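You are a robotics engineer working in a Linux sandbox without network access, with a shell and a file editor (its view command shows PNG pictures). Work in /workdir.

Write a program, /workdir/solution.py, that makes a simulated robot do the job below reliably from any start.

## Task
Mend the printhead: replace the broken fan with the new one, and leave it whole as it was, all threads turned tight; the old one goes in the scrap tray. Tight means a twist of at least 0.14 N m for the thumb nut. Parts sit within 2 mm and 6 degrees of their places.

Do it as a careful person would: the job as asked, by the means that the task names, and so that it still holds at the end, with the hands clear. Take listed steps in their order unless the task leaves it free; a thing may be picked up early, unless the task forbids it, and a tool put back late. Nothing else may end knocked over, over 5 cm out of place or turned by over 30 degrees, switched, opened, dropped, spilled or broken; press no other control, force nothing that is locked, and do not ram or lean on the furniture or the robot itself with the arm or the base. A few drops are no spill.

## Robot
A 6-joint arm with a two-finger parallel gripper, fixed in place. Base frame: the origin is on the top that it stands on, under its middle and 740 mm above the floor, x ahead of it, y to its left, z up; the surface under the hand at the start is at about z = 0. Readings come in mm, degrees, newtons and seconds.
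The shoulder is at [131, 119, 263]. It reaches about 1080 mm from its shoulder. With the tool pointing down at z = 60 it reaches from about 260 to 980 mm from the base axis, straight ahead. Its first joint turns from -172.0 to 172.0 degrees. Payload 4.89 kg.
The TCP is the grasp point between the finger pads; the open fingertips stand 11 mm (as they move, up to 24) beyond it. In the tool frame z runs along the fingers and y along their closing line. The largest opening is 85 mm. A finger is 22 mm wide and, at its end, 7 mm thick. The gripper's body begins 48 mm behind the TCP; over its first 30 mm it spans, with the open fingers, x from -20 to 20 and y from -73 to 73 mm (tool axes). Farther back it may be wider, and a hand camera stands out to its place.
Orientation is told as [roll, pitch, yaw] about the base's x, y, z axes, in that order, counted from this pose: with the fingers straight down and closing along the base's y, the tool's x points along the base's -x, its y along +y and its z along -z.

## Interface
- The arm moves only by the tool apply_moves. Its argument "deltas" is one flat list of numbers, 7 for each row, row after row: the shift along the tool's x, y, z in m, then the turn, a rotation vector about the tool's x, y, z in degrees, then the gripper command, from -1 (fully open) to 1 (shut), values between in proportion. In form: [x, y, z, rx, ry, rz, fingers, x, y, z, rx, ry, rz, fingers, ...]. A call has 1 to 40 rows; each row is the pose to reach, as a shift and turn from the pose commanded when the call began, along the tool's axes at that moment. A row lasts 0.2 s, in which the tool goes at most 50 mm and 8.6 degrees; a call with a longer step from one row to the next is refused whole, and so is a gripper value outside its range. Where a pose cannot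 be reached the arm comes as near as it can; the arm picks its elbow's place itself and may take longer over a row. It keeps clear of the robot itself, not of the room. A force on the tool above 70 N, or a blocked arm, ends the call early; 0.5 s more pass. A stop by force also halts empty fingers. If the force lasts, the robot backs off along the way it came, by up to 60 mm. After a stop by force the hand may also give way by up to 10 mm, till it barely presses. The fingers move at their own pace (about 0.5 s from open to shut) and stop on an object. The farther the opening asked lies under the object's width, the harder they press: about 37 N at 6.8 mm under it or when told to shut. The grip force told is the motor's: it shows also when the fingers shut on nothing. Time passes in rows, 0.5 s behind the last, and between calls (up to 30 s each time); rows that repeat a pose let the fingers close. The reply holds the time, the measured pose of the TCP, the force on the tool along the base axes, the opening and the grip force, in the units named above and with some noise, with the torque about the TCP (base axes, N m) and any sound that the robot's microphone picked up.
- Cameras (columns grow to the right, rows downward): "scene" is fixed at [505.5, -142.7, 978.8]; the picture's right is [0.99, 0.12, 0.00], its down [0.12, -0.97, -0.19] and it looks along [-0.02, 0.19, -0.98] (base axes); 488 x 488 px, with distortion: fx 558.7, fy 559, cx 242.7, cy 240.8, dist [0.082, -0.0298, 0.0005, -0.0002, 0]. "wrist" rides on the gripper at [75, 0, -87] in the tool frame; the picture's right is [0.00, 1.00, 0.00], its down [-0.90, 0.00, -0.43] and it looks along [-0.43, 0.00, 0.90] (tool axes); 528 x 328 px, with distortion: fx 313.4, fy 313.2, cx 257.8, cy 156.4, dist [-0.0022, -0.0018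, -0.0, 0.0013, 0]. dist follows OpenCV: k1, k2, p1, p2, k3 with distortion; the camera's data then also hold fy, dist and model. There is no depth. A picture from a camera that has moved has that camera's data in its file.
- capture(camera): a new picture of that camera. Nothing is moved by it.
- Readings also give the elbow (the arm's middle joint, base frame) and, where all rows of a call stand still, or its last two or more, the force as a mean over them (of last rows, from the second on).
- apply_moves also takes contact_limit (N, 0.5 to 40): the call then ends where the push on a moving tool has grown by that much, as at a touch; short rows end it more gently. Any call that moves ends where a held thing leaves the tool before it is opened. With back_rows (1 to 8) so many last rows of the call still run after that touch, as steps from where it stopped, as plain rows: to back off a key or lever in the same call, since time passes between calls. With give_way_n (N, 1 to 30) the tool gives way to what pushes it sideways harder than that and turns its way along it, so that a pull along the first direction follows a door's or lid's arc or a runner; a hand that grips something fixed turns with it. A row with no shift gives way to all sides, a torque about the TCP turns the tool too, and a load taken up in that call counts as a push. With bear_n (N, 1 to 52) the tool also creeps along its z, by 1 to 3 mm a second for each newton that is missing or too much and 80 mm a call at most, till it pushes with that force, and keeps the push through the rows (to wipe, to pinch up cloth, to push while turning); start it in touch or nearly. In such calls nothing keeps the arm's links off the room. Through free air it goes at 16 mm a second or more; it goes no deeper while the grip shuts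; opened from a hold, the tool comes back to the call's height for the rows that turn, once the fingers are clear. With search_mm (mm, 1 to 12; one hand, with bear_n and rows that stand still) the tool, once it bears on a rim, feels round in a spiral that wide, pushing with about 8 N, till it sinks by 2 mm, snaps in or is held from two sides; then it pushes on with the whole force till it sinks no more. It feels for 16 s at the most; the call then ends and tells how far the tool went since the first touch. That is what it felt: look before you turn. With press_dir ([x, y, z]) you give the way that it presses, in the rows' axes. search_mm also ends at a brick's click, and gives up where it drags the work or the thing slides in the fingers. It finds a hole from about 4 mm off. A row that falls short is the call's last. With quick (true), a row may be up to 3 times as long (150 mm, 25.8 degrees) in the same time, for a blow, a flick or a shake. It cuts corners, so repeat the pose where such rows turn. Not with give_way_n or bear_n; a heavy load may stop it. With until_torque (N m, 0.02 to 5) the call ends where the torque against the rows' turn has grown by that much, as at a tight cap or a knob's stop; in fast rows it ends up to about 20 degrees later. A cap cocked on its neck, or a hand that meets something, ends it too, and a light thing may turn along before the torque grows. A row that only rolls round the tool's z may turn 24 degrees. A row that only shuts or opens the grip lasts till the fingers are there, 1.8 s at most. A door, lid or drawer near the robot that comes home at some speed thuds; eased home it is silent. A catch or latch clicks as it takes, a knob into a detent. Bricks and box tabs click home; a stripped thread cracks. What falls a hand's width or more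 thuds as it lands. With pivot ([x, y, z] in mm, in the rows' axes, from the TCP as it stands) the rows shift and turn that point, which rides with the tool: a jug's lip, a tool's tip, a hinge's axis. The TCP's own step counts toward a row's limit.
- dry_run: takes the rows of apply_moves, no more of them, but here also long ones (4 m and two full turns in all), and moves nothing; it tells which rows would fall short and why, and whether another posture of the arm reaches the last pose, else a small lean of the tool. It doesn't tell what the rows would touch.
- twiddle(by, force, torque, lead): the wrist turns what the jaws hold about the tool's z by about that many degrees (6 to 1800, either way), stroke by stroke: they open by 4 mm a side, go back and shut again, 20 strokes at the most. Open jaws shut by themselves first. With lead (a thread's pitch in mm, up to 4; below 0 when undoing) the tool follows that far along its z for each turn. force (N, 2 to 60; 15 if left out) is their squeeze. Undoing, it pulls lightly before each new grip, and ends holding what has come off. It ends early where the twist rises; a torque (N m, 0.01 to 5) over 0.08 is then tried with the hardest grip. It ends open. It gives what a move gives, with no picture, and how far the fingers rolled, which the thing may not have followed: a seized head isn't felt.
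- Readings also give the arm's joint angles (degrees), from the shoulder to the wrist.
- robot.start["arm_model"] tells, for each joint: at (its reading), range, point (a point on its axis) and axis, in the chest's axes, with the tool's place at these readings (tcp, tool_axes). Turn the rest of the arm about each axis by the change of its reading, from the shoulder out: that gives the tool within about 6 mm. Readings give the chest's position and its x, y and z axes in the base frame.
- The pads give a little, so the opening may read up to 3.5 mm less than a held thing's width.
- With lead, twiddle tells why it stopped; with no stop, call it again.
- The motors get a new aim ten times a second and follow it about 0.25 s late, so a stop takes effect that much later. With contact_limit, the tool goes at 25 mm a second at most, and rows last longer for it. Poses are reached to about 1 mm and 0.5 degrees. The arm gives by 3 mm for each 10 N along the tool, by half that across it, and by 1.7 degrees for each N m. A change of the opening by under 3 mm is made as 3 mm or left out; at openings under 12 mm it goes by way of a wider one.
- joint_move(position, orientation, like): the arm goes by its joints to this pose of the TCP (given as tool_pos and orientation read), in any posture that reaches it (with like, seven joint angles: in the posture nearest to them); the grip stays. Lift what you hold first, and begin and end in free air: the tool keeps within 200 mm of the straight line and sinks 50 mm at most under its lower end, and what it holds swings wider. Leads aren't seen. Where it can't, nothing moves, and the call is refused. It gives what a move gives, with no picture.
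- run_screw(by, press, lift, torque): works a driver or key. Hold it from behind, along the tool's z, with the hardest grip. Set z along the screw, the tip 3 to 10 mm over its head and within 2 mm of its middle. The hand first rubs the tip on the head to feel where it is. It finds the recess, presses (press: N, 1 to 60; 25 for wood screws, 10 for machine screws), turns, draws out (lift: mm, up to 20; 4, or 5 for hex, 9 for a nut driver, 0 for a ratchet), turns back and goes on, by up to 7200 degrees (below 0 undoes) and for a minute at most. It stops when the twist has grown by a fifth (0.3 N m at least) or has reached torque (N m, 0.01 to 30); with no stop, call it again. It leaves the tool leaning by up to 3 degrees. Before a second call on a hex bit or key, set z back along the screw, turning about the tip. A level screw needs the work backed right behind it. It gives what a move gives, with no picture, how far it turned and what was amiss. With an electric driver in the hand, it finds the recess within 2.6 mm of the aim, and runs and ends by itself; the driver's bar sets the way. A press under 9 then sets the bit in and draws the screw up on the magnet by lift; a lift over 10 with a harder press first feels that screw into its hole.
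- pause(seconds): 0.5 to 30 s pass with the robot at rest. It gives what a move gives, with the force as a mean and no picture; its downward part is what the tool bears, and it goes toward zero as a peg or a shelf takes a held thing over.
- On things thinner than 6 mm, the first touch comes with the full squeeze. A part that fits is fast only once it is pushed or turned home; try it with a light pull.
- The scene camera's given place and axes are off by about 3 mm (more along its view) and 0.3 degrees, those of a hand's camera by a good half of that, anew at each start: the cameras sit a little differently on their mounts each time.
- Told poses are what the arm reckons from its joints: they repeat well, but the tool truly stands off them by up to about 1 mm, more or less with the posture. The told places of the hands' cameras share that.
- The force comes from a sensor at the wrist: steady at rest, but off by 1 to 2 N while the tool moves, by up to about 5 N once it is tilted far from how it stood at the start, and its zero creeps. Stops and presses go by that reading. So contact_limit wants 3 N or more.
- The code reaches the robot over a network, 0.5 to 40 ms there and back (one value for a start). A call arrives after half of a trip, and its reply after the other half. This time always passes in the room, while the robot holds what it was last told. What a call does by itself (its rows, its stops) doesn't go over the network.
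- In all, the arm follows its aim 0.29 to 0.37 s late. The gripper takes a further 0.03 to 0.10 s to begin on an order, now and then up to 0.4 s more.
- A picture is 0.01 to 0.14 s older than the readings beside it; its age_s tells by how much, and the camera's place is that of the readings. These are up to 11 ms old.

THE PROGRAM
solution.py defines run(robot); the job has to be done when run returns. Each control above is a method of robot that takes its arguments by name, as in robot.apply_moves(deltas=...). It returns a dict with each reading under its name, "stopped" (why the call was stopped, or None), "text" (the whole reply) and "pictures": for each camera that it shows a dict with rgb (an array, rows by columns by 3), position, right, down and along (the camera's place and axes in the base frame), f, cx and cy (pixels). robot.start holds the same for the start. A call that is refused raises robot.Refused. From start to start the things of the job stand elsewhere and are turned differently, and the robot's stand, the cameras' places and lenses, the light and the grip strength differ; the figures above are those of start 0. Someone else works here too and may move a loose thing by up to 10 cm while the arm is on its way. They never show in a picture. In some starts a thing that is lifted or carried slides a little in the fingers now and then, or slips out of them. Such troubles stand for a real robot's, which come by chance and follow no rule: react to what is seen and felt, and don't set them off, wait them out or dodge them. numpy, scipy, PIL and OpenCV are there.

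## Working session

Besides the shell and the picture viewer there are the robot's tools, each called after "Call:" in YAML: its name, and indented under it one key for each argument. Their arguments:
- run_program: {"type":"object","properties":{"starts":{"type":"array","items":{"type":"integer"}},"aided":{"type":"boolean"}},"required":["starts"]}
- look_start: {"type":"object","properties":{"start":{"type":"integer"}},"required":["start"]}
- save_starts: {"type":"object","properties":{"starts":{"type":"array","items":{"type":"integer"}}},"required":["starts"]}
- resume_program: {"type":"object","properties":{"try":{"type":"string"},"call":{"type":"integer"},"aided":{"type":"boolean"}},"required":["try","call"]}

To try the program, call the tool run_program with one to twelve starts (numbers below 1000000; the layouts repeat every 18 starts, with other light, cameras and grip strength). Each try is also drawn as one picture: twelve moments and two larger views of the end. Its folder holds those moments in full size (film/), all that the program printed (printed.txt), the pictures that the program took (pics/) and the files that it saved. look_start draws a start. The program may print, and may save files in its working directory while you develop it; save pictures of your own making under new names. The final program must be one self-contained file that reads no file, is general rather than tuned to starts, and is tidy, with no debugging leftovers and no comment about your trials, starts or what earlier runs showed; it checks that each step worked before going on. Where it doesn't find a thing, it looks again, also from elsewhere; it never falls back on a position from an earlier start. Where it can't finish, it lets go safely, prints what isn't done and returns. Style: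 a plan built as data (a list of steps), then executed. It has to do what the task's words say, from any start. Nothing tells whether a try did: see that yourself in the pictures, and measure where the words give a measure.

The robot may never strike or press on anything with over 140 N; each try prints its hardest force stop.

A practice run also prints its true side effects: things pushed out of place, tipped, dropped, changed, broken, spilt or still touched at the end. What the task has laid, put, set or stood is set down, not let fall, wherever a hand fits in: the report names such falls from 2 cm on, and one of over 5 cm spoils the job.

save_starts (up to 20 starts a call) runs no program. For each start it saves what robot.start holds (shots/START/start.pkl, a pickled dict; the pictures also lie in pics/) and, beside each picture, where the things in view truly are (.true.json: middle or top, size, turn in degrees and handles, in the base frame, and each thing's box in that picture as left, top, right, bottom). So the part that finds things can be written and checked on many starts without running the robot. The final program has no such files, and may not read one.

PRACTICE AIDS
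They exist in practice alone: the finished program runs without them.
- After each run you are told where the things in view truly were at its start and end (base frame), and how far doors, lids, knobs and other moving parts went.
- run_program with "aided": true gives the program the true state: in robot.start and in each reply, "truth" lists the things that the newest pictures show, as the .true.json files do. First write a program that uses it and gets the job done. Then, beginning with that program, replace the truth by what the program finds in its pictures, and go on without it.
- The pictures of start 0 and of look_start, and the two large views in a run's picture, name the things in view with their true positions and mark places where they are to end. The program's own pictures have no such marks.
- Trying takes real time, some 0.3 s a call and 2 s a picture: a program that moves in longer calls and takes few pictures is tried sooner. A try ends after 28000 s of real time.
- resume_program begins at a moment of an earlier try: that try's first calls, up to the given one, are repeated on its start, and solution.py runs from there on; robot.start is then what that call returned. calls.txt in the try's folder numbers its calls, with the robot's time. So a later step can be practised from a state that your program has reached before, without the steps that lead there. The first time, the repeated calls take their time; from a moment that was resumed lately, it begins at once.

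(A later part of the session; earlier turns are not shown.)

```bash
cd /workdir; wc -l dev/*.py solution.py; cat dev/job.py
```

```text
    18 dev/a.py
   183 dev/arm.py
     7 dev/b.py
    31 dev/base0.py
    45 dev/base1.py
   249 dev/bench.py
    14 dev/build.py
     9 dev/c.py
     9 dev/crop.py
    35 dev/e1.py
    50 dev/e2.py
     5 dev/ed.py
    27 dev/exp.py
   296 dev/find.py
   180 dev/geo.py
    78 dev/grasp.py
   672 dev/job.py
    18 dev/mont.py
    54 dev/p1.py
    16 dev/rect.py
    34 dev/rp.py
   139 dev/shapes.py
    15 dev/slides.py
    33 dev/t1.py
    24 dev/t2.py
    26 dev/t3.py
    66 dev/wrap.py
  1863 solution.py
  4196 total
from grasp import *
#--
# ---------------------------------------------------------------- the work

PITCH = 0.8
ON_TIP = 4.8
SNUG_TORQUE, FINAL_TORQUES = 0.2, (0.26, 0.23, 0.2)
STANDOFF, LOOK_Z, SURVEY_Z = 36.0, 135.0, 340.0
NEAREST, FARTHEST = 305.0, 885.0


class Missing(Exception):
    """A thorough search found nothing."""


class Job:
    def __init__(self, robot):
        self.arm = Arm(robot)
        self.bench = Bench(robot, self.arm)
        self.held = self.in_hand = self.gripped = None
        self.reach = {}
        self.survey, self.mishaps = [], []

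    # -- getting about

    @property
    def pace(self):
        return 30 if self.held is None else 10

    def least_heights(self, hands):
        """For each pose, how high the hand must be to clear all on the bench, with what it holds."""
        bench, points = self.bench, hand_points(self.arm.opening)
        if bench.tall is None:
            return np.full(len(hands), SURVEY_Z)
        if self.held is not None:
            corners = kind(self.held).shape.corners
            box = grid(*map(np.linspace, corners.min(0), corners.max(0), (8, 8, 2)))
            points = np.vstack([points, apply(self.in_hand, box)])
        margin, clearance = (8, 6) if self.held is not None else (16, 12)
        points = apply(hands, points)
        ground = np.maximum(bench.terrain(self.held).at(points, margin), bench.level + kind("tray").height)
        return (ground + clearance - points[..., 2]).max(1) + hands[:, 2, 3]

    def clear_way(self, goal, floor, detour=()):
        """Poses up, along a detour and across to over the goal, as low as the floor and the bench's things allow."""
        arm = self.arm
        lead = [arm.hand, *detour]
        way = np.array([*lead, *arm.way(lifted(goal, arm.at[2] - goal[2, 3]), self.pace, lead[-1])])
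        least = ndimage.maximum_filter1d(np.maximum(self.least_heights(way), floor), 3)
        least[:len(lead)] = np.maximum(least[:len(lead)], arm.at[2])
        least[-1] = max(least[-1], goal[2, 3])
        steps = np.arange(len(way))
        way[:, 2, 3] = (least - 25 * np.abs(steps - steps[:, None])).max(1)
        return np.array([*arm.way(way[0], 25), *way])

    def way_to(self, goal, *further):
        """The plainest way by which the arm gets to a pose and on to further ones, or None.

        A part is carried low, so that a slip does little harm.
        """
        arm, bench = self.arm, self.bench
        floor = max(min(arm.at[2], goal[2, 3]), bench.level + LOOK_Z * (self.held is None))
        choices = [(floor, ()), (floor, arm.swing(goal))]
        if bench.tall is not None:
            home = pose((*bench.head[:2, 3], arm.at[2]), arm.heading(bench.head[:2, 3]) - arm.joints[6])
            choices += [(bench.level, ()), (bench.level, arm.way(home, self.pace))]
        ways = (self.clear_way(goal, *choice) for choice in choices)
        return next((way for way in ways if arm.can_follow(way, goal, *further)), None)

    def travel(self, goal, rest=2):
        """Up, across and down to a pose. Until it is reached, the pose counts as a mishap, to be shunned."""
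        arm, bench = self.arm, self.bench
        self.mishaps.append(goal)
        way = self.way_to(goal)
        if way is None:
            raise Setback("no way leads there")
        doubtful = max(self.least_heights(goal[None])[0] - goal[2, 3], 35 * (goal[2, 3] < bench.level + LOOK_Z - 5))
        gently = np.clip(doubtful, 0, way[-1, 2, 3] - goal[2, 3])
        try:
            arm.follow([*way, *arm.way(lifted(goal, gently), 25, way[-1])], rest)
            if np.linalg.norm(arm.force) > 15:
                raise Bump("the hand leans on something")
        except Bump:
            bench.bumps.append(arm.at)
            arm.rise(30)
            raise
        if gently > 1 and not arm.move(goal, pace=5, rest=rest, guard=6):
            arm.rise(15)
            raise Setback("the hand met something on its way down")
        self.mishaps.pop()

    def over(self, xy, z, wrist):
        """A clear hand pose with this wrist angle over a place, or as near to it as the arm gets."""
        arm, bench = self.arm, self.bench
        outward = np.asarray(xy)[:2] - arm.pillar
        xy = arm.pillar + unit(outward) * np.clip(np.linalg.norm(outward), NEAREST, FARTHEST - 0.2 * z)
        for place in np.linspace(xy, arm.at[:2] if bench.head is None else bench.head[:2, 3], 7):
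            hand = pose((*place, bench.level + z), arm.heading(place) - wrist)
            hand = lifted(hand, max(0.0, self.least_heights(hand[None])[0] - hand[2, 3]))
            if self.way_to(hand) is not None:
                break
        return hand

    def within_reach(self, xy):
        """Whether the upright hand gets down to the bench all round this place."""
        cell = tuple(40 * np.round(xy / 40))
        if cell not in self.reach:
            around = ring(50, self.bench.level + 20, 6, cell)
            self.reach[cell] = self.way_to(*(pose(place, self.arm.heading(place)) for place in around)) is not None
        return self.reach[cell]

    def look_from(self, goal):
        self.travel(goal)
        return self.bench.look()

    def look_round(self, xy, z, wrists=(-135, -45, 45, 135)):
        self.arm.open_to(FULL_OPENING)
        return (self.look_from(self.over(xy, z, wrist)) for wrist in sorted(wrists, reverse=self.arm.joints[6] > 0))

    def scan(self, xy, z, wrists=(-120, 0, 120)):
        """Looks at a place from several sides, and adds what they show to the map."""
        looks = []
        for look in self.look_round(xy, z, wrists):
            self.bench.extend_map([look])
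            looks.append(look)
        return looks

    def best_hand(self, costs, *columns):
        """The index of the cheapest hand pose that the arm reaches; further columns hold poses that follow it."""
        arm = self.arm
        for hands in columns:
            wrists = np.abs([arm.wrist(hand) for hand in hands])
            leaning = np.abs((hands[:, :2, 2] * unit(hands[:, :2, 3] - arm.pillar)).sum(1))
            costs = costs + leaning + wrists / 250 + 1000 * (wrists > WRIST_RANGE)
        for tries in range(20):
            best, stops = int(np.argmin(costs)), []
            for hands in columns[:len(columns) if tries < 12 else 1]:
                back = hands[best] @ pose((0, 0, 40))
                stops += [back, hands[best], back, lifted(back, max(10, self.bench.level + LOOK_Z - back[2, 3]))]
            if self.way_to(*stops) is not None:
                return best
            alike = np.all([hands[:, :3, 2] @ hands[best, :3, 2] > 0.97 for hands in columns], axis=0)
            distances = np.linalg.norm(hands[:, :3, 3] - hands[best, :3, 3], axis=1)
            costs = costs + alike * 5 / (1 + (distances / 60) ** 2) + 1000 * (np.arange(len(costs)) == best)
        raise Setback("the arm does not reach there")

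    # -- the survey

    def find_head(self):
        arm, bench = self.arm, self.bench
        arm.open_to(FULL_OPENING)
        sweep = [arm.pillar + pose(yaw=bearing)[:2, 0] * distance
                 for bearing in (0, 35, 70, 105, 70, 35, 0, -35, -70, -105) for distance in (330, 620)]
        for lookout in [None, arm.at] + sweep:
            guesses = [] if lookout is None else guess_heads(self.look_from(self.over(lookout, SURVEY_Z, 0)))
            if any(self.confirm_head(guess) for guess in (guesses + guess_heads(bench.look("scene")))[:3]):
                return bench.extend_map(self.survey)
        raise Missing("the printhead is nowhere to be seen")

    def confirm_head(self, guess):
        """Looks from four sides, high up; the head must show at one place from several of them."""
        self.survey, heads = [], []
        for look in self.look_round(guess[:2, 3], SURVEY_Z):
            self.survey.append(look)
            heads += [head for head in guess_heads(look) if apart(head, guess) < 40][:1]
            if len(self.survey) == 2 and not heads:
                return False
        middle = np.median([head[:3, 3] for head in heads], axis=0)
        heads = [head for head in heads if apart(head, pose(middle)) < 11]
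        if len(heads) < 2:
            return False
        yaw = yaw_of(heads[0]) + np.mean([wrap(yaw_of(head) - yaw_of(heads[0]), 180) for head in heads])
        self.bench.head = max((pose(middle, yaw + turn) for turn in (0, 180)),
                              key=lambda head: sum(spout_share(look, head) for look in self.survey))
        self.bench.where = {name: self.bench.seat(name) for name in ("guard", "duct", "old fan")}
        self.bench.where.update({name: self.bench.seat(name, stud) for name, stud in NUTS.items()})
        return True

    def feel_bench(self):
        """Touches the bench with the fingertips to learn its height."""
        arm, bench = self.arm, self.bench
        arm.open_to(30)
        hand = self.free_spot(25, 30, pose((0, 0, finger_reach(30))))
        self.travel(lifted(hand, 14), rest=0)
        if arm.rise(-26, pace=1.2, guard=4) or arm.at[2] > hand[2, 3] + 6:
            self.mishaps.append(hand)
            raise Setback("no bare bench under the hand")
        bench.head[2, 3] = arm.at[2] - finger_reach(arm.opening)
        arm.rise(10)

    def measure_head(self):
        bench = self.bench
        mount, head, share = calibrate(list(self.look_round(bench.head[:2, 3], LOOK_Z)), bench.head)
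        note("calibrate", as_vector(mount), as_vector(head), share)
        if share < 0.55:
            raise Setback("the printhead's edges do not fit the pictures")
        bench.mount, bench.head = mount, pose(head[:3, 3], yaw_of(head))
        bench.where = {name: bench.seat(name, NUTS.get(name, (0, 0))) for name in bench.where}

    def find(self, name):
        """Finds a thing that stands somewhere near the head."""
        bench = self.bench
        bench.lose(name)
        self.locate(name, self.survey)

    def note_fixtures(self):
        """What is still wide and unexplained on the map is no part of the job, and stays an obstacle."""
        self.bench.fixtures = self.bench.wide

    # -- finding and taking

    def locate(self, name, looks=()):
        """The pose of a thing; if it is lost, by a search that widens from its last known place."""
        bench = self.bench
        if name not in bench.lost:
            return bench.where[name]
        last, tried = bench.where[name][:2, 3], []

        def search():
            yield looks
            yield self.scan(last, 230)
            yield self.scan(last, SURVEY_Z, (-135, -45, 45, 135))
            for around in ring(200, count=6, middle=bench.head[:2, 3]):
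                yield self.scan(around, SURVEY_Z) + [bench.look("scene")]

        for views in search():
            points = bench.sightings(views, name)
            for _ in range(3):
                points = [point for point in points if all(np.linalg.norm(point - other) > 25 for other in tried)]
                if points:
                    tried.append(points[0])
                    high = name == "tray" or apart(pose(points[0]), bench.head) > 280
                    if bench.identify(self.scan(points[0], LOOK_Z + 65 * high), name, points[0]):
                        bench.extend_map([])
                        return bench.where[name]
        raise Missing(f"the {name} is nowhere to be seen")

    def choose_grasp(self, name, m):
        """The grasp that is clearest of other things and leaves the least to do."""
        bench = self.bench
        options, hands, costs = grasps_at(name, m, bench.level)
        terrain, widths = bench.terrain(name), np.array([grasp.width for grasp in options])
        for width in set(widths):
            costs[widths == width] += crowding(terrain, hands[widths == width], width + PLAY)
        eyes = apply(hands, [self.arm.eye + (0, 0, STANDOFF)])[:, 0]
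        costs += 3 * np.maximum(0, bench.hidden_share(name, m, eyes) - 0.3)
        for mishap in self.mishaps:
            local = inv(mishap) @ hands
            costs += 4 * ((np.linalg.norm(local[:, :3, 3] * (1, 1, 0.2), axis=1) < 14)
                          & (np.abs(local[:, 1, 1]) > 0.9) & (local[:, 2, 2] > 0.97))
        if kind(name).shape is not NUT:
            seat = bench.seat(name)
            costs += [self.mounting(name, inv(grasp.hand), seat)[0] if grasp.square else 0 for grasp in options]
        best = self.best_hand(costs, hands)
        note("grasp", name, as_vector(options[best].hand), options[best].width, options[best].cost, float(costs[best]))
        return options[best]

    def pick_up(self, name):
        """Takes a part and lifts it clear; True if it is held squarely from above."""
        arm, bench = self.arm, self.bench
        m = self.locate(name)
        on_studs = apart(m, bench.head) < 45 and m[2, 3] > bench.level + 45
        for _ in range(3):
            grasp = self.choose_grasp(name, m)
            arm.open_to(grasp.width + PLAY)
            planned = m @ grasp.hand
            self.travel(planned @ pose((0, 0, max(STANDOFF, on_studs * (bench.level + 122 - planned[2, 3])))))
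            m = bench.confirm(name)
            m = pose(m[:3, 3], yaw_of(m)) if tilt_of(m) < 2 else m
            hand = m @ grasp.hand
            if apart(hand, planned) < 3:
                break
        self.close_on(name, hand, grasp)
        foot = kind(name).shape.foot(m) - bench.level
        if not arm.rise(max(8, on_studs * (STUD_TOP + 4 - foot)), pace=4, guard=14):
            arm.rise(hand[2, 3] - arm.at[2], pace=4, guard=6)
            self.mishaps.append(hand)
            self.let_go()
            raise Setback(f"the {name} does not come free")
        return grasp.square

    def close_on(self, name, hand, grasp):
        """Comes down on a part, grips it and sees how it sits in the fingers."""
        arm, before = self.arm, self.arm.hand
        arrived = arm.move(hand, pace=4, guard=7)
        if arrived:
            arm.settle(hand, within=0.6)
        if not (arrived and arm.grip(grasp.width)):
            self.mishaps.append(hand)
            self.bench.lose(name)
            arm.open_to(grasp.width + PLAY)
            arm.move(before, pace=10)
            raise Setback(f"the fingers did not get hold of the {name}")
        self.hold(name, inv(grasp.hand))

    def hold(self, name, in_hand):
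        """Notes what has just been gripped; its height is known, its place across is seen."""
        self.held, self.in_hand, self.gripped = name, in_hand, in_hand
< truncated lines 329-370 >
...ck("no free place is within reach")
        turns = span(165, 15)[1::2]
        frames = np.array([pose((*places[k], bench.level), yaw_of(arm.hand) + turn) for k in nearest for turn in turns])
        columns = [frames @ stance for stance in stances]
        costs = np.add.outer(costs[nearest], np.abs(turns) / 150).ravel()
        costs += sum(crowding(terrain, hands, opening) for hands in columns)
        best = self.best_hand(costs, *columns)
        note("spot", columns[0][best][:3, 3], float(costs[best]))
        return columns[0][best]

    def stance(self):
        """The hand's pose over the origin with the held part standing there, as nearly upright as may be."""
        ways = ways_to_lay(self.held, self.in_hand, self.arm.load)
        lowest = min(kind(self.held).shape.foot(self.in_hand), -finger_reach(self.arm.load))
        return ways[0][1] if ways else pose((0, 0, -lowest))

    def lower_onto(self, hand):
        """Lowers the held part till it touches; True if that is at about the height of this pose."""
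        return not self.arm.move(lifted(hand, -12), pace=1.6, guard=4) and self.arm.at[2] - hand[2, 3] < 7

    def let_go(self, play=PLAY):
        """Opens the fingers, draws them back and sees that the part stays where it was put."""
        arm, name = self.arm, self.held
        self.bench.remember(name, arm.hand @ self.in_hand)
        self.held = None
        arm.open_to(arm.load + play)
        arm.move(arm.hand @ pose((0, 0, 40)), pace=10, rest=2)
        return self.bench.confirm(name)

    def lay_aside(self):
        """Sets the held part down on bare bench, where it can well be taken up again."""
        for _ in range(4):
            stance = self.stance()
            part = stance @ self.in_hand
            radius = np.linalg.norm(apply(part, kind(self.held).shape.corners)[:, :2], axis=1).max()
            _, hands, costs = grasps_at(self.held, righted(self.held, part), 0)
            next_grasp = hands[np.argmin(costs - 0.3 * hands[:, :3, 1] @ stance[:3, 1])]
            hand = self.free_spot(radius, self.arm.load + PLAY, stance, next_grasp)
            self.travel(lifted(hand, 10))
            self.see_held()
            hand = hand @ inv(stance) @ self.stance()
            if angle_between(hand, self.arm.hand) > 2:
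                self.arm.move(lifted(hand, 10), pace=4, guard=6)
            if self.lower_onto(hand):
                break
            self.mishaps.append(hand)
        self.let_go()

    # -- taking apart

    def nut_height_from_above(self, stud, wrist):
        self.arm.open_to(38)
        return self.bench.nut_height(self.look_from(lifted(self.at_nut(stud, 0, wrist), 26)), stud)

    def at_nut(self, stud, height, wrist):
        """The hand pose for turning a nut that stands this far over its seat."""
        middle = self.bench.seat("nut", stud)[:3, 3]
        return pose(middle + (0, 0, height + finger_reach(22) - 3.5), self.arm.heading(middle) - wrist)

    def go_to_nut(self, name, height, wrist):
        hand = self.at_nut(NUTS[name], height, wrist)
        self.bench.remember(name, lifted(self.bench.seat(name, NUTS[name]), height))
        if not self.arm.move(hand, pace=4, guard=8):
            raise Setback(f"the fingers met something on the way to {name}")
        self.arm.settle(hand, within=0.6)
        self.arm.open_to(29)

    def unscrew(self, name):
        arm, bench, stud = self.arm, self.bench, NUTS[name]
        height = self.nut_height_from_above(stud, 75)
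        for _ in range(8):
            if height is None:
                return bench.lose(name)
            self.go_to_nut(name, height, 75)
            if arm.twiddle(-1800, PITCH, 0.5):
                self.hold(name, pose((0, 0, 3.5 - finger_reach(22))))
                if arm.rise(10, pace=3, guard=8):
                    return self.lay_aside()
                self.held = None
                arm.open_to(34)
            height = bench.nut_height(bench.look(), stud)
        raise Setback(f"{name} does not come off")

    def take_off(self, name):
        """Sees to it that a part lies upright on the bench, away from the head."""
        bench = self.bench
        for _ in range(6):
            m = self.locate(name)
            if apart(m, bench.head) > 80 and tilt_of(m) < 3 and m[2, 3] < bench.level + kind(name).height / 2 + 2.5:
                return
            self.pick_up(name)
            self.lay_aside()
        raise Setback(f"the {name} does not get to lie on the bench")

    def in_tray(self, m):
        local = inv(self.locate("tray")) @ m
        return bool((np.abs(local[:2, 3]) < 35).all() and local[2, 3] < -1)

    def scrap(self, name):
        arm, bench = self.arm, self.bench
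        if self.in_tray(self.locate(name)):
            return
        self.fetch(name)
        tray, stance = bench.where["tray"], self.stance()
        floor = pose((*tray[:2, 3], bench.level + TRAY_FLOOR), yaw_of(tray))
        hands = np.array([floor @ pose(yaw=turn) @ stance for turn in range(0, 360, 90)])
        turning = np.array([abs(arm.wrist(hand) - arm.joints[6]) for hand in hands])
        hand = hands[self.best_hand(crowding(bench.terrain(name), hands, 58) + turning / 100, hands)]
        self.travel(lifted(hand, 34))
        self.see_held()
        moved = bench.confirm("tray", [apply(arm.hand @ self.in_hand, FAN.corners)]) @ inv(tray)
        hand = pose((*apply(moved, hand[:3, 3])[:2], hand[2, 3]), yaw_of(hand))
        arm.move(lifted(hand, 34), pace=5)
        slid = self.stance()[2, 3] - stance[2, 3]
        if not (arm.move(lifted(hand, 8), pace=4, guard=5) and self.lower_onto(lifted(hand, slid))):
            bench.lose("tray")
            raise Setback("something is in the way in the tray")
        if not self.in_tray(self.let_go(play=8)):
            raise Setback(f"the {name} is not in the tray")

    # -- putting together

    def mounting(self, name, in_hand, goal):
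        """The cost of the handiest hand pose that puts a held part at the goal, and that pose."""
        options = []
        for turn in range(0, 360, kind(name).period):
            hand = goal @ pose(yaw=turn) @ inv(in_hand)
            wrist = self.arm.wrist(hand)
            if kind(name).shape is NUT:
                cost = abs(wrist + 60)
            else:
                crosswise = abs(wrap(yaw_of(hand) - yaw_of(goal), 180)) > 45
                turned_round = name == "guard" and turn > 0
                cost = abs(wrist) / 150 + 20 * (abs(wrist) > WRIST_RANGE - 5) + crosswise + 1.5 * turned_round
            options.append((cost, hand))
        return min(options, key=lambda option: option[0])

    def line_up(self, name, seat, gap):
        """Brings the held part over its seat, its foot this far over the studs' tips."""
        arm, own = self.arm, kind(name)
        over = lifted(seat, STUD_TOP + gap + own.height / 2 - own.seat)
        if apart(arm.hand, over) > 15:
            self.travel(lifted(self.mounting(name, self.in_hand, over)[1], 4))
            self.see_held()
        most_tilt, most_slide, within = (6, 2.2, 0.7) if own.shape is NUT else (11, 12, 0.5)
        for _ in range(4):
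            if tilt_of(self.in_hand) > most_tilt or abs(self.in_hand[0, 3]) > most_slide:
                raise Setback(f"the {name} has slid in the fingers")
            hand = self.mounting(name, self.in_hand, over)[1]
            arm.move(hand, pace=10, rest=1)
            arm.settle(hand, within=0.35)
            if not self.see_held():
                raise Setback(f"the {name} sits badly in the fingers")
            error = inv(over) @ arm.hand @ self.in_hand
            if np.linalg.norm(error[:2, 3]) < within and tilt_of(error) < 1.2:
                return

    def is_seated(self, name, m):
        error = inv(self.bench.seat(name)) @ m
        return (np.linalg.norm(error[:2, 3]) < 1.8 and abs(error[2, 3]) < 1.5 and tilt_of(error) < 3
                and abs(wrap(yaw_of(error), kind(name).period)) < 3)

    def mount(self, name):
        if self.is_seated(name, self.locate(name)):
            return
        self.fetch(name)
        seat = self.bench.seat(name)
        for _ in range(4):
            self.line_up(name, seat, 3)
            if self.thread_on(name, seat):
                if not self.is_seated(name, self.let_go()):
                    raise Setback(f"the {name} is not on its seat")
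                return
        raise Setback(f"the {name} does not go onto the studs")

    def thread_on(self, name, seat):
        """Lowers the lined-up plate down the studs; True if it gets to its seat."""
        arm, start = self.arm, self.arm.hand

        def left():
            return (arm.hand @ self.in_hand)[2, 3] - seat[2, 3]

        for _ in range(5):
            arm.rise(-left() - 3, pace=2, guard=7)
            self.see_held()
            note("threading", left(), as_vector(inv(seat) @ arm.hand @ self.in_hand), arm.force)
            if left() < 2.5:
                return True
            if start[2, 3] - arm.at[2] < 5.5:
                break
            arm.move(self.mounting(name, self.in_hand, lifted(seat, left() + 0.5))[1], pace=2, guard=10)
        arm.rise(start[2, 3] - arm.at[2], pace=3, guard=20)
        return False

    def start_nut(self, name):
        """Fetches a nut and sets it on the tip of its stud."""
        arm, seat = self.arm, self.bench.seat(name, NUTS[name])
        self.fetch(name)
        on_tip = lifted(seat, ON_TIP)
        for _ in range(5):
            self.line_up(name, seat, 3)
            if arm.rise(-11, pace=0.8, guard=4):
                break
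            nut = arm.hand @ self.in_hand
            seen = self.hold(name, inv(arm.hand) @ lifted(nut, on_tip[2, 3] - nut[2, 3]))
            note("nut on tip", nut[2, 3] - seat[2, 3], apart(arm.hand @ self.in_hand, seat), arm.force)
            if seen and apart(arm.hand @ self.in_hand, seat) < 1.3:
                self.held = None
                return self.bench.remember(name, on_tip)
            arm.rise(6)
        arm.rise(12)
        raise Setback(f"{name} does not find its stud")

    def turn_down(self, degrees, torque):
        """Turns the nut between the fingers clockwise; True if the twist rose to this torque."""
        self.arm.twiddle(degrees, PITCH, torque)
        reached = "rose to the torque" in self.arm.stopped
        self.arm.open_to(33)
        return reached

    def screw_on(self, name):
        bench, stud = self.bench, NUTS[name]
        height, was_snug = None, False
        if apart(self.locate(name), bench.seat(name, stud)) < 3:
            height = self.nut_height_from_above(stud, -75)
        if height is None:
            self.start_nut(name)
        for _ in range(8):
            if height is not None:
                self.go_to_nut(name, height, -75)
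            snug = self.turn_down(1800, SNUG_TORQUE)
            height = bench.nut_height(bench.look(), stud)
            if height is None:
                bench.lose(name)
                raise Setback(f"{name} has left its stud")
            bench.remember(name, lifted(bench.seat(name, stud), height))
            if snug and height < 1.2:
                return
            if snug and was_snug:
                self.unscrew(name)
                raise Setback(f"{name} has jammed above its seat")
            was_snug = snug
        raise Setback(f"{name} does not get down onto the guard")

    def tighten(self, name):
        """Gives a snug nut the greatest of the final torques that the pads bear without slipping."""
        height = self.nut_height_from_above(NUTS[name], -75)
        if height is None or height > 1.2:
            self.screw_on(name)
        for torque in FINAL_TORQUES:
            self.go_to_nut(name, 0, -75)
            if self.turn_down(100, torque):
                return
        raise Setback(f"{name} does not get tight")

    def inspect(self):
        bench = self.bench
        look, = self.look_round(bench.head[:2, 3], LOOK_Z, (0,))
        heights = [bench.nut_height(look, stud) for stud in STUDS]
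        if any(height is None or height > 1.2 for height in heights):
            raise Setback("a nut is not down on the guard")

    # -- after a setback, and at the end

    def empty_hand(self):
        """Sets down what is held, or notes where it was lost."""
        if self.held is not None and self.arm.load is None:
            self.bench.lose(self.held, self.arm.hand @ self.in_hand)
            self.held = None
        if self.held is not None:
            self.lay_aside()

    def withdraw(self):
        """Takes the hand clear; a part for which no place was found is set down right here."""
        arm = self.arm
        if arm.load is not None:
            arm.rise(self.bench.level + 15 - arm.at[2], pace=3, guard=5)
            arm.open_to(arm.load + PLAY)
        arm.rise(max(0.0, self.bench.level + 250 - arm.at[2]))


PLAN = [
    ("find the printhead", Job.find_head, ()),
    ("feel the bench's height", Job.feel_bench, ()),
    ("measure the printhead", Job.measure_head, ()),
    ("find the scrap tray", Job.find, ("tray",)),
    ("find the new fan", Job.find, ("new fan",)),
    ("note what else stands on the bench", Job.note_fixtures, ()),
    ("undo the first nut", Job.unscrew, ("nut 1",)),
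    ("lay the first nut aside", Job.take_off, ("nut 1",)),
    ("undo the second nut", Job.unscrew, ("nut 2",)),
    ("lay the second nut aside", Job.take_off, ("nut 2",)),
    ("take the guard off", Job.take_off, ("guard",)),
    ("take the duct off", Job.take_off, ("duct",)),
    ("put the broken fan in the scrap tray", Job.scrap, ("old fan",)),
    ("fit the new fan", Job.mount, ("new fan",)),
    ("fit the duct", Job.mount, ("duct",)),
    ("fit the guard", Job.mount, ("guard",)),
    ("screw the first nut on", Job.screw_on, ("nut 1",)),
    ("screw the second nut on", Job.screw_on, ("nut 2",)),
    ("tighten the first nut", Job.tighten, ("nut 1",)),
    ("tighten the second nut", Job.tighten, ("nut 2",)),
    ("inspect the printhead", Job.inspect, ()),
]
PATIENCE = 20


def attempt(job, title, step, arguments):
    """Tries a step, from an empty hand, until it works or patience runs out."""
    patience = PATIENCE
    while patience > 0:
        try:
            job.empty_hand()
            step(job, *arguments)
            return True
        except Exception as trouble:
            print(f"{title}: {trouble}")
            patience -= 1 if isinstance(trouble, Setback) else 5
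    return False


def run(robot):
    job = Job(robot)
    for number, (title, step, arguments) in enumerate(PLAN):
        if not attempt(job, title, step, arguments):
            print("Not done: " + "; ".join(entry[0] for entry in PLAN[number:]))
            break
        print(f"done: {title}")
    attempt(job, "empty the hand", Job.empty_hand, ())
    try:
        job.withdraw()
    except (Setback, robot.Refused) as trouble:
        print(f"Not done: withdraw the hand ({trouble})")
```

```bash
cd /workdir; cat dev/bench.py
```

```text
from arm import *
#--
# ---------------------------------------------------------------- the bench

# Boxes (x from, x to, y from, y to, top) that hold the head without its loose parts, and the tray.
HEAD_BOXES = [(-60, 60, -48, 48, 8), (-35, 35, -32, 32, 16), (-64, 0, -6, 6, 37), (0, 48, -11, 11, 42),
              (-26, 26, -26, 26, 46)] + [(x - 3, x + 3, y - 3, y + 3, STUD_TOP) for x, y in STUDS]
TRAY_BOXES = [(-55, -49, -60, 60, 15), (49, 55, -60, 60, 15), (-55, 55, -60, -54, 15), (-55, 55, 54, 60, 15),
              (-55, 55, -60, 60, -11)]
TRAY_FLOOR = 4.0
MAP_CELL, MAP_HALF = 2.0, 520.0
MAP_STEPS = span(MAP_HALF, MAP_CELL)
TALLEST = 280.0


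def box_corners(box):
    return grid(box[:2], box[2:4], [box[4]])


class Chart:
    """Values on a grid over the bench round the head."""

    def __init__(self, middle, values):
        self.middle, self.values, self.grown = middle, values, {0: values}

    def index(self, points):
        return np.round((np.asarray(points)[..., :2] - self.middle + MAP_HALF) / MAP_CELL).astype(np.int32)

    def at(self, points, margin=0):
        """The greatest value within the margin of each place."""
        if margin not in self.grown:
            self.grown[margin] = cv2.dilate(self.values, disc(margin / MAP_CELL))
        index = np.clip(self.index(points), 0, len(self.values) - 1)
        return self.grown[margin][index[..., 0], index[..., 1]]

    def paint(self, points, value):
        cv2.fillConvexPoly(self.values, cv2.convexHull(self.index(points)[:, ::-1].copy()), float(value))

    def distances(self, free):
        """A chart of how far each place is from one that is not free."""
        return Chart(self.middle, MAP_CELL * cv2.distanceTransform(free.astype(np.uint8), cv2.DIST_L2, 5))


def crowding(terrain, hands, opening):
    """How much the hand at each of these poses would be in the way of things; 0 if well clear."""
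    points, level, total = apply(hands, hand_points(opening)), terrain.values.min(), 0
    for margin, over, weight in ((0, 0, 4.0), (4, 2, 0.5), (12, 8, 0.12)):
        tops = terrain.at(points, margin)
        total += weight * np.clip(np.where(tops > level + 1, tops + over - points[..., 2], 0).max(-1), 0, 6)
    return total


class Bench:
    """What is known of the bench and the things on it, and the looking that tells it."""

    def __init__(self, robot, arm):
        self.robot, self.arm = robot, arm
        self.mount = np.eye(4)
        self.head = self.seen_bare = self.explained = self.bare = self.tall = self.wide = None
        self.fixtures = 0
        self.bumps = []
        self.where, self.clearness, self.lost = {}, {}, set()

    @property
    def level(self):
        return self.head[2, 3] if self.head is not None else 0.0

    def look(self, camera="wrist", hidden=()):
        picture = self.robot.capture(camera=camera)["pictures"][camera]
        if camera != "wrist":
            return Look(picture)
        fingers = [apply(self.arm.hand, lump) for lump in finger_lumps(self.arm.opening)]
        return Look(picture, self.mount, [*fingers, *hidden])

    def seat(self, name, stud=(0, 0)):
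        return self.head @ pose((*stud, kind(name).seat))

    def remember(self, name, m):
        self.where[name] = righted(name, m)
        self.lost.discard(name)
        return self.where[name]

    def lose(self, name, m=None):
        self.where[name] = self.where.get(name, self.head) if m is None else m
        self.lost.add(name)

    def known(self, without=None):
        return {name: m for name, m in self.where.items() if name != without and name not in self.lost}

    # -- charts

    def extend_map(self, looks):
        """Notes where the bench shows bare. All else is taken to be the taller the wider and farther off it is."""
        if self.seen_bare is None:
            self.seen_bare, self.explained = (Chart(self.head[:2, 3].copy(), np.zeros((len(MAP_STEPS),) * 2, np.uint8))
                                              for _ in range(2))
        middle, seen_bare = self.seen_bare.middle, self.seen_bare.values
        places = grid(middle[0] + MAP_STEPS, middle[1] + MAP_STEPS, [self.level]).reshape(*seen_bare.shape, 3)
        for look in looks:
            uv = look.project(places)
            plain = opened(look.masks["bench"] & ~look.masks["paper"], 3)
            steep = np.linalg.norm(places - look.eye, axis=2) < 1.7 * look.eye[2]
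            seen_bare |= look.shows(uv) & (sample(plain, uv) > 0) & steep
        self.explained.paint(ring(100, middle=middle), 1)
        for name, m in self.known().items():
            self.explained.paint(np.vstack([ring(26) + corner for corner in apply(m, kind(name).shape.corners)]), 1)
        patches = cv2.connectedComponents(seen_bare | self.explained.values)[1]
        other = opened(patches != patches[len(patches) // 2, len(patches) // 2], 6) | self.fixtures
        self.wide = opened(other, 20)
        height = np.maximum(3 * self.explained.distances(other).values,
                            2.5 * self.wide * (np.linalg.norm(places[..., :2] - middle, axis=2) - 200))
        tops = np.where(other, self.level + np.minimum(height, TALLEST), -TALLEST)
        self.tall = Chart(middle, tops.astype(np.float32))
        self.bare = self.explained.distances(closed(seen_bare & ~other, 2))

    def ground(self, without=None):
        """A chart of the heights of the bench and of the known things on it."""
        lumps = [apply(self.head, box_corners(box)) for box in HEAD_BOXES]
        for name, m in self.known(without).items():
            own_lumps = map(box_corners, TRAY_BOXES) if name == "tray" else kind(name).shape.lumps
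            lumps += [apply(m, lump) for lump in own_lumps]
        chart = Chart(self.tall.middle, np.full_like(self.tall.values, self.level))
        for lump in sorted(lumps, key=lambda lump: lump[:, 2].max()):
            chart.paint(lump, lump[:, 2].max())
        return chart

    def terrain(self, without=None):
        """A chart of the heights of all that stands on the bench, known or not."""
        bumps = Chart(self.tall.middle, np.full_like(self.tall.values, self.level))
        for bump in self.bumps:
            bumps.paint(ring(60, middle=bump), bump[2])
        return Chart(bumps.middle, np.maximum.reduce([self.ground(without).values, self.tall.values, bumps.values]))

    # -- finding things

    def cover(self, name, z):
        """The lumps of the other known parts that lie wholly above this height."""
        lumps = [apply(m, lump) for other, m in self.known(name).items() for lump in kind(other).shape.lumps]
        return [lump for lump in lumps if lump[:, 2].min() > z]

    def twins(self, name):
        return [m for other, m in self.known(name).items() if kind(other) is kind(name)]

    def sightings(self, looks, name):
        """Rough places of a thing in pictures from several sides, the likeliest first."""
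        own, ground, ranked = kind(name), self.ground(name), []
        bodies = [look.body(own) for look in looks]
        heights = self.level + np.arange(own.height / 2, 105, 8)
        fixtures = ground.distances(np.zeros_like(self.wide) | self.fixtures)
        patch = np.vstack([ring(own.width / 4, count=8), np.zeros(3)])
        for look, body in zip(looks, bodies):
            found = look.blobs(body, heights[0], *own.area)
            found += look.blobs(look.masks[own.label], heights[0], 60, 700) if own.label else []
            for point in found:
                points = np.array([look.on_level(look.project(point), z) for z in heights])
                points = points[points[:, 2] < ground.at(points, 24) + own.height / 2 + 4]
                votes, shown = 0.0, 1.0
                for other, mask in zip(looks, bodies):
                    uv = other.project(points[:, None] + patch)
                    votes, shown = votes + (sample(mask, uv) * other.shows(uv)).mean(1), shown + other.shows(uv).mean(1)
                point = points[np.argmax(votes / shown)]
                label = look.share(own.label, point + ring(4, own.height / 2)) if own.label else 0
                doubt = (np.linalg.norm(point[:2] - self.where[name][:2, 3]) / 150 + max(0, self.tall.at(point)) / 120
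                         - 4 * np.max(votes / shown) - 2 * min(1, 2 * label))
                if (look.share("paper", point[None]) < 0.5 and fixtures.at(point) < 40
                        and apart(pose(point), self.head) < MAP_HALF - 60
                        and all(np.linalg.norm(point - twin[:3, 3]) > 14 for twin in self.twins(name))):
                    ranked.append((doubt, point))
        return [point for _, point in sorted(ranked, key=lambda entry: entry[0])]

    def hidden_share(self, name, m, eyes):
        """How much of a thing at this pose the known things hide from an eye, or from each of many."""
        points = apply(m, 0.8 * kind(name).shape.corners[::5])
        ahead = unit(eyes[..., None, :] - points)
        rays = points[:, None] + ahead[..., None, :] * np.arange(16, 100, 6)[:, None]
        return (self.ground(name).at(rays) > rays[..., 2] + 2).any(-1).mean(-1)

    def levelled(self, looks, name, m, merit):
        """A fit made exact by the knowledge that the thing lies on the bench, if it does."""
        own = kind(name)
        gap = own.shape.foot(m) - self.level
        if abs(gap) > 3.5:
            return m, merit
        if tilt_of(m) < (12 if own.shape is NUT else 3):
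            flat = pose((*m[:2, 3], self.level + own.height / 2), yaw_of(m))
            fit = refine(looks, own, flat, (2, 2, 0.2, 0.1, 0.1, 2))
        else:
            fit = refine(looks, own, lifted(m, -gap), (3, 3, 0.2, 1, 1, 1))
        return fit if fit[1] > merit - 0.06 else (m, merit)

    def identify(self, looks, name, near):
        """Fits a thing, however it lies, to looks from several sides; True if it is there."""
        own = kind(name)
        if name == "tray":
            seeds = nudge(grid(near[0] + span(24, 4), near[1] + span(24, 4), [self.level + 15], [0], [0], span(90, 6)))
            m, merit = best_fit(looks, own, seeds, (4, 4, 0.2, 0.1, 0.1, 5), blur=3)
        else:
            looks = [look.behind(self.cover(name, near[2] + own.width / 2 + 8)) for look in looks]
            m, merit = self.levelled(looks, name, *fit_any_way(looks, own, near, self.ground(name)))
        note("identify", name, (m, merit))
        if merit < 0.48 or any(np.linalg.norm(m[:3, 3] - twin[:3, 3]) < 12 for twin in self.twins(name)):
            return False
        last = self.where[name]
        false_alarm = np.linalg.norm(m[:3, 3] - last[:3, 3]) < 4
        self.clearness[name] = 0.7 * self.clearness.get(name, merit) if false_alarm else merit
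        alike = [righted(name, m) @ pose(yaw=turn) for turn in range(0, 360, own.period)]
        self.remember(name, max(alike, key=lambda option: option[:3, 0] @ last[:3, 0]))
        return True

    def confirm(self, name, hidden=()):
        """The pose of a thing by a new picture; a setback if it does not show where it should."""
        own, last = kind(name), self.where[name]
        looks = [self.look(hidden=[*hidden, *self.cover(name, apply(last, own.shape.corners)[:, 2].max() + 5)])]
        seeds = nudged(last, grid(span(6, 2), span(6, 2), span(2, 2), [0], [0], span(6, 3)))
        flat = name == "tray" or (own.shape is NUT and tilt_of(last) < 2)
        spread = (2, 2, 0.3, 0.2, 0.2, 2) if flat else (2, 2, 2, 2.5, 2.5, 2.5)
        fits = [refine(looks, own, last, spread),
                best_fit(looks, own, seeds[seeds[:, 2, 3] == last[2, 3]] if flat else seeds, spread, tries=2)]
        m, merit = max((self.levelled(looks, name, *fit) for fit in fits), key=lambda fit: fit[1])
        note("confirm", name, (m, merit))
        if merit > 0.68 * self.clearness.get(name, 0.9):
            return self.remember(name, m)
        if self.hidden_share(name, last, looks[0].eye) > 0.5:
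            return last
        self.lose(name)
        raise Setback(f"the {name} is not where it was")

    def nut_height(self, look, stud):
        """How far over its seat a nut stands on this stud, or None."""
        seat = self.seat("nut", stud)
        seeds = np.array([lifted(seat, dz) for dz in np.arange(-1.0, 8)])
        m, merit = best_fit([look], kind("nut"), seeds, (0.15, 0.15, 2, 0.3, 0.3, 0.1), tries=1)
        note("nut on stud", stud, (m, merit))
        height = m[2, 3] - seat[2, 3]
        return height if merit > 0.5 and apart(m, seat) < 1.5 and height > -2.5 else None

    def fit_held(self, name, expected, give):
        """The pose of the held part, or None; `give` is how far it may be off in x, y and z."""
        own, looks = kind(name), [self.look()]
        spread = (*give, 0.5, 0.5, 0.5) if own.shape is NUT else (2, 2, 2, 2, 2, 1)
        fits = [refine(looks, own, lifted(expected, dz), spread) for dz in (0, -3.5)[:1 + (give[2] > 1)]]
        m, merit = max(fits[0], *((m, merit - 0.04) for m, merit in fits), key=lambda fit: fit[1])
        if own.shape is not NUT or merit < 0.45:
            seeds = nudged(expected, grid(span(12, 1.5), [0], span(9, 3), [0], span(24, 4), [0]), self.arm.hand)
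            other, other_merit = best_fit(looks, own, seeds, (2, 1, 2, 0.7, 3, 1), self.arm.hand, tries=2)
            if other_merit > merit + (0.25 if own.shape is NUT else 0.04):
                m, merit = other, other_merit
        note("held", name, (m, merit), as_vector(inv(self.arm.hand) @ m))
        return m if merit > 0.4 else None
```

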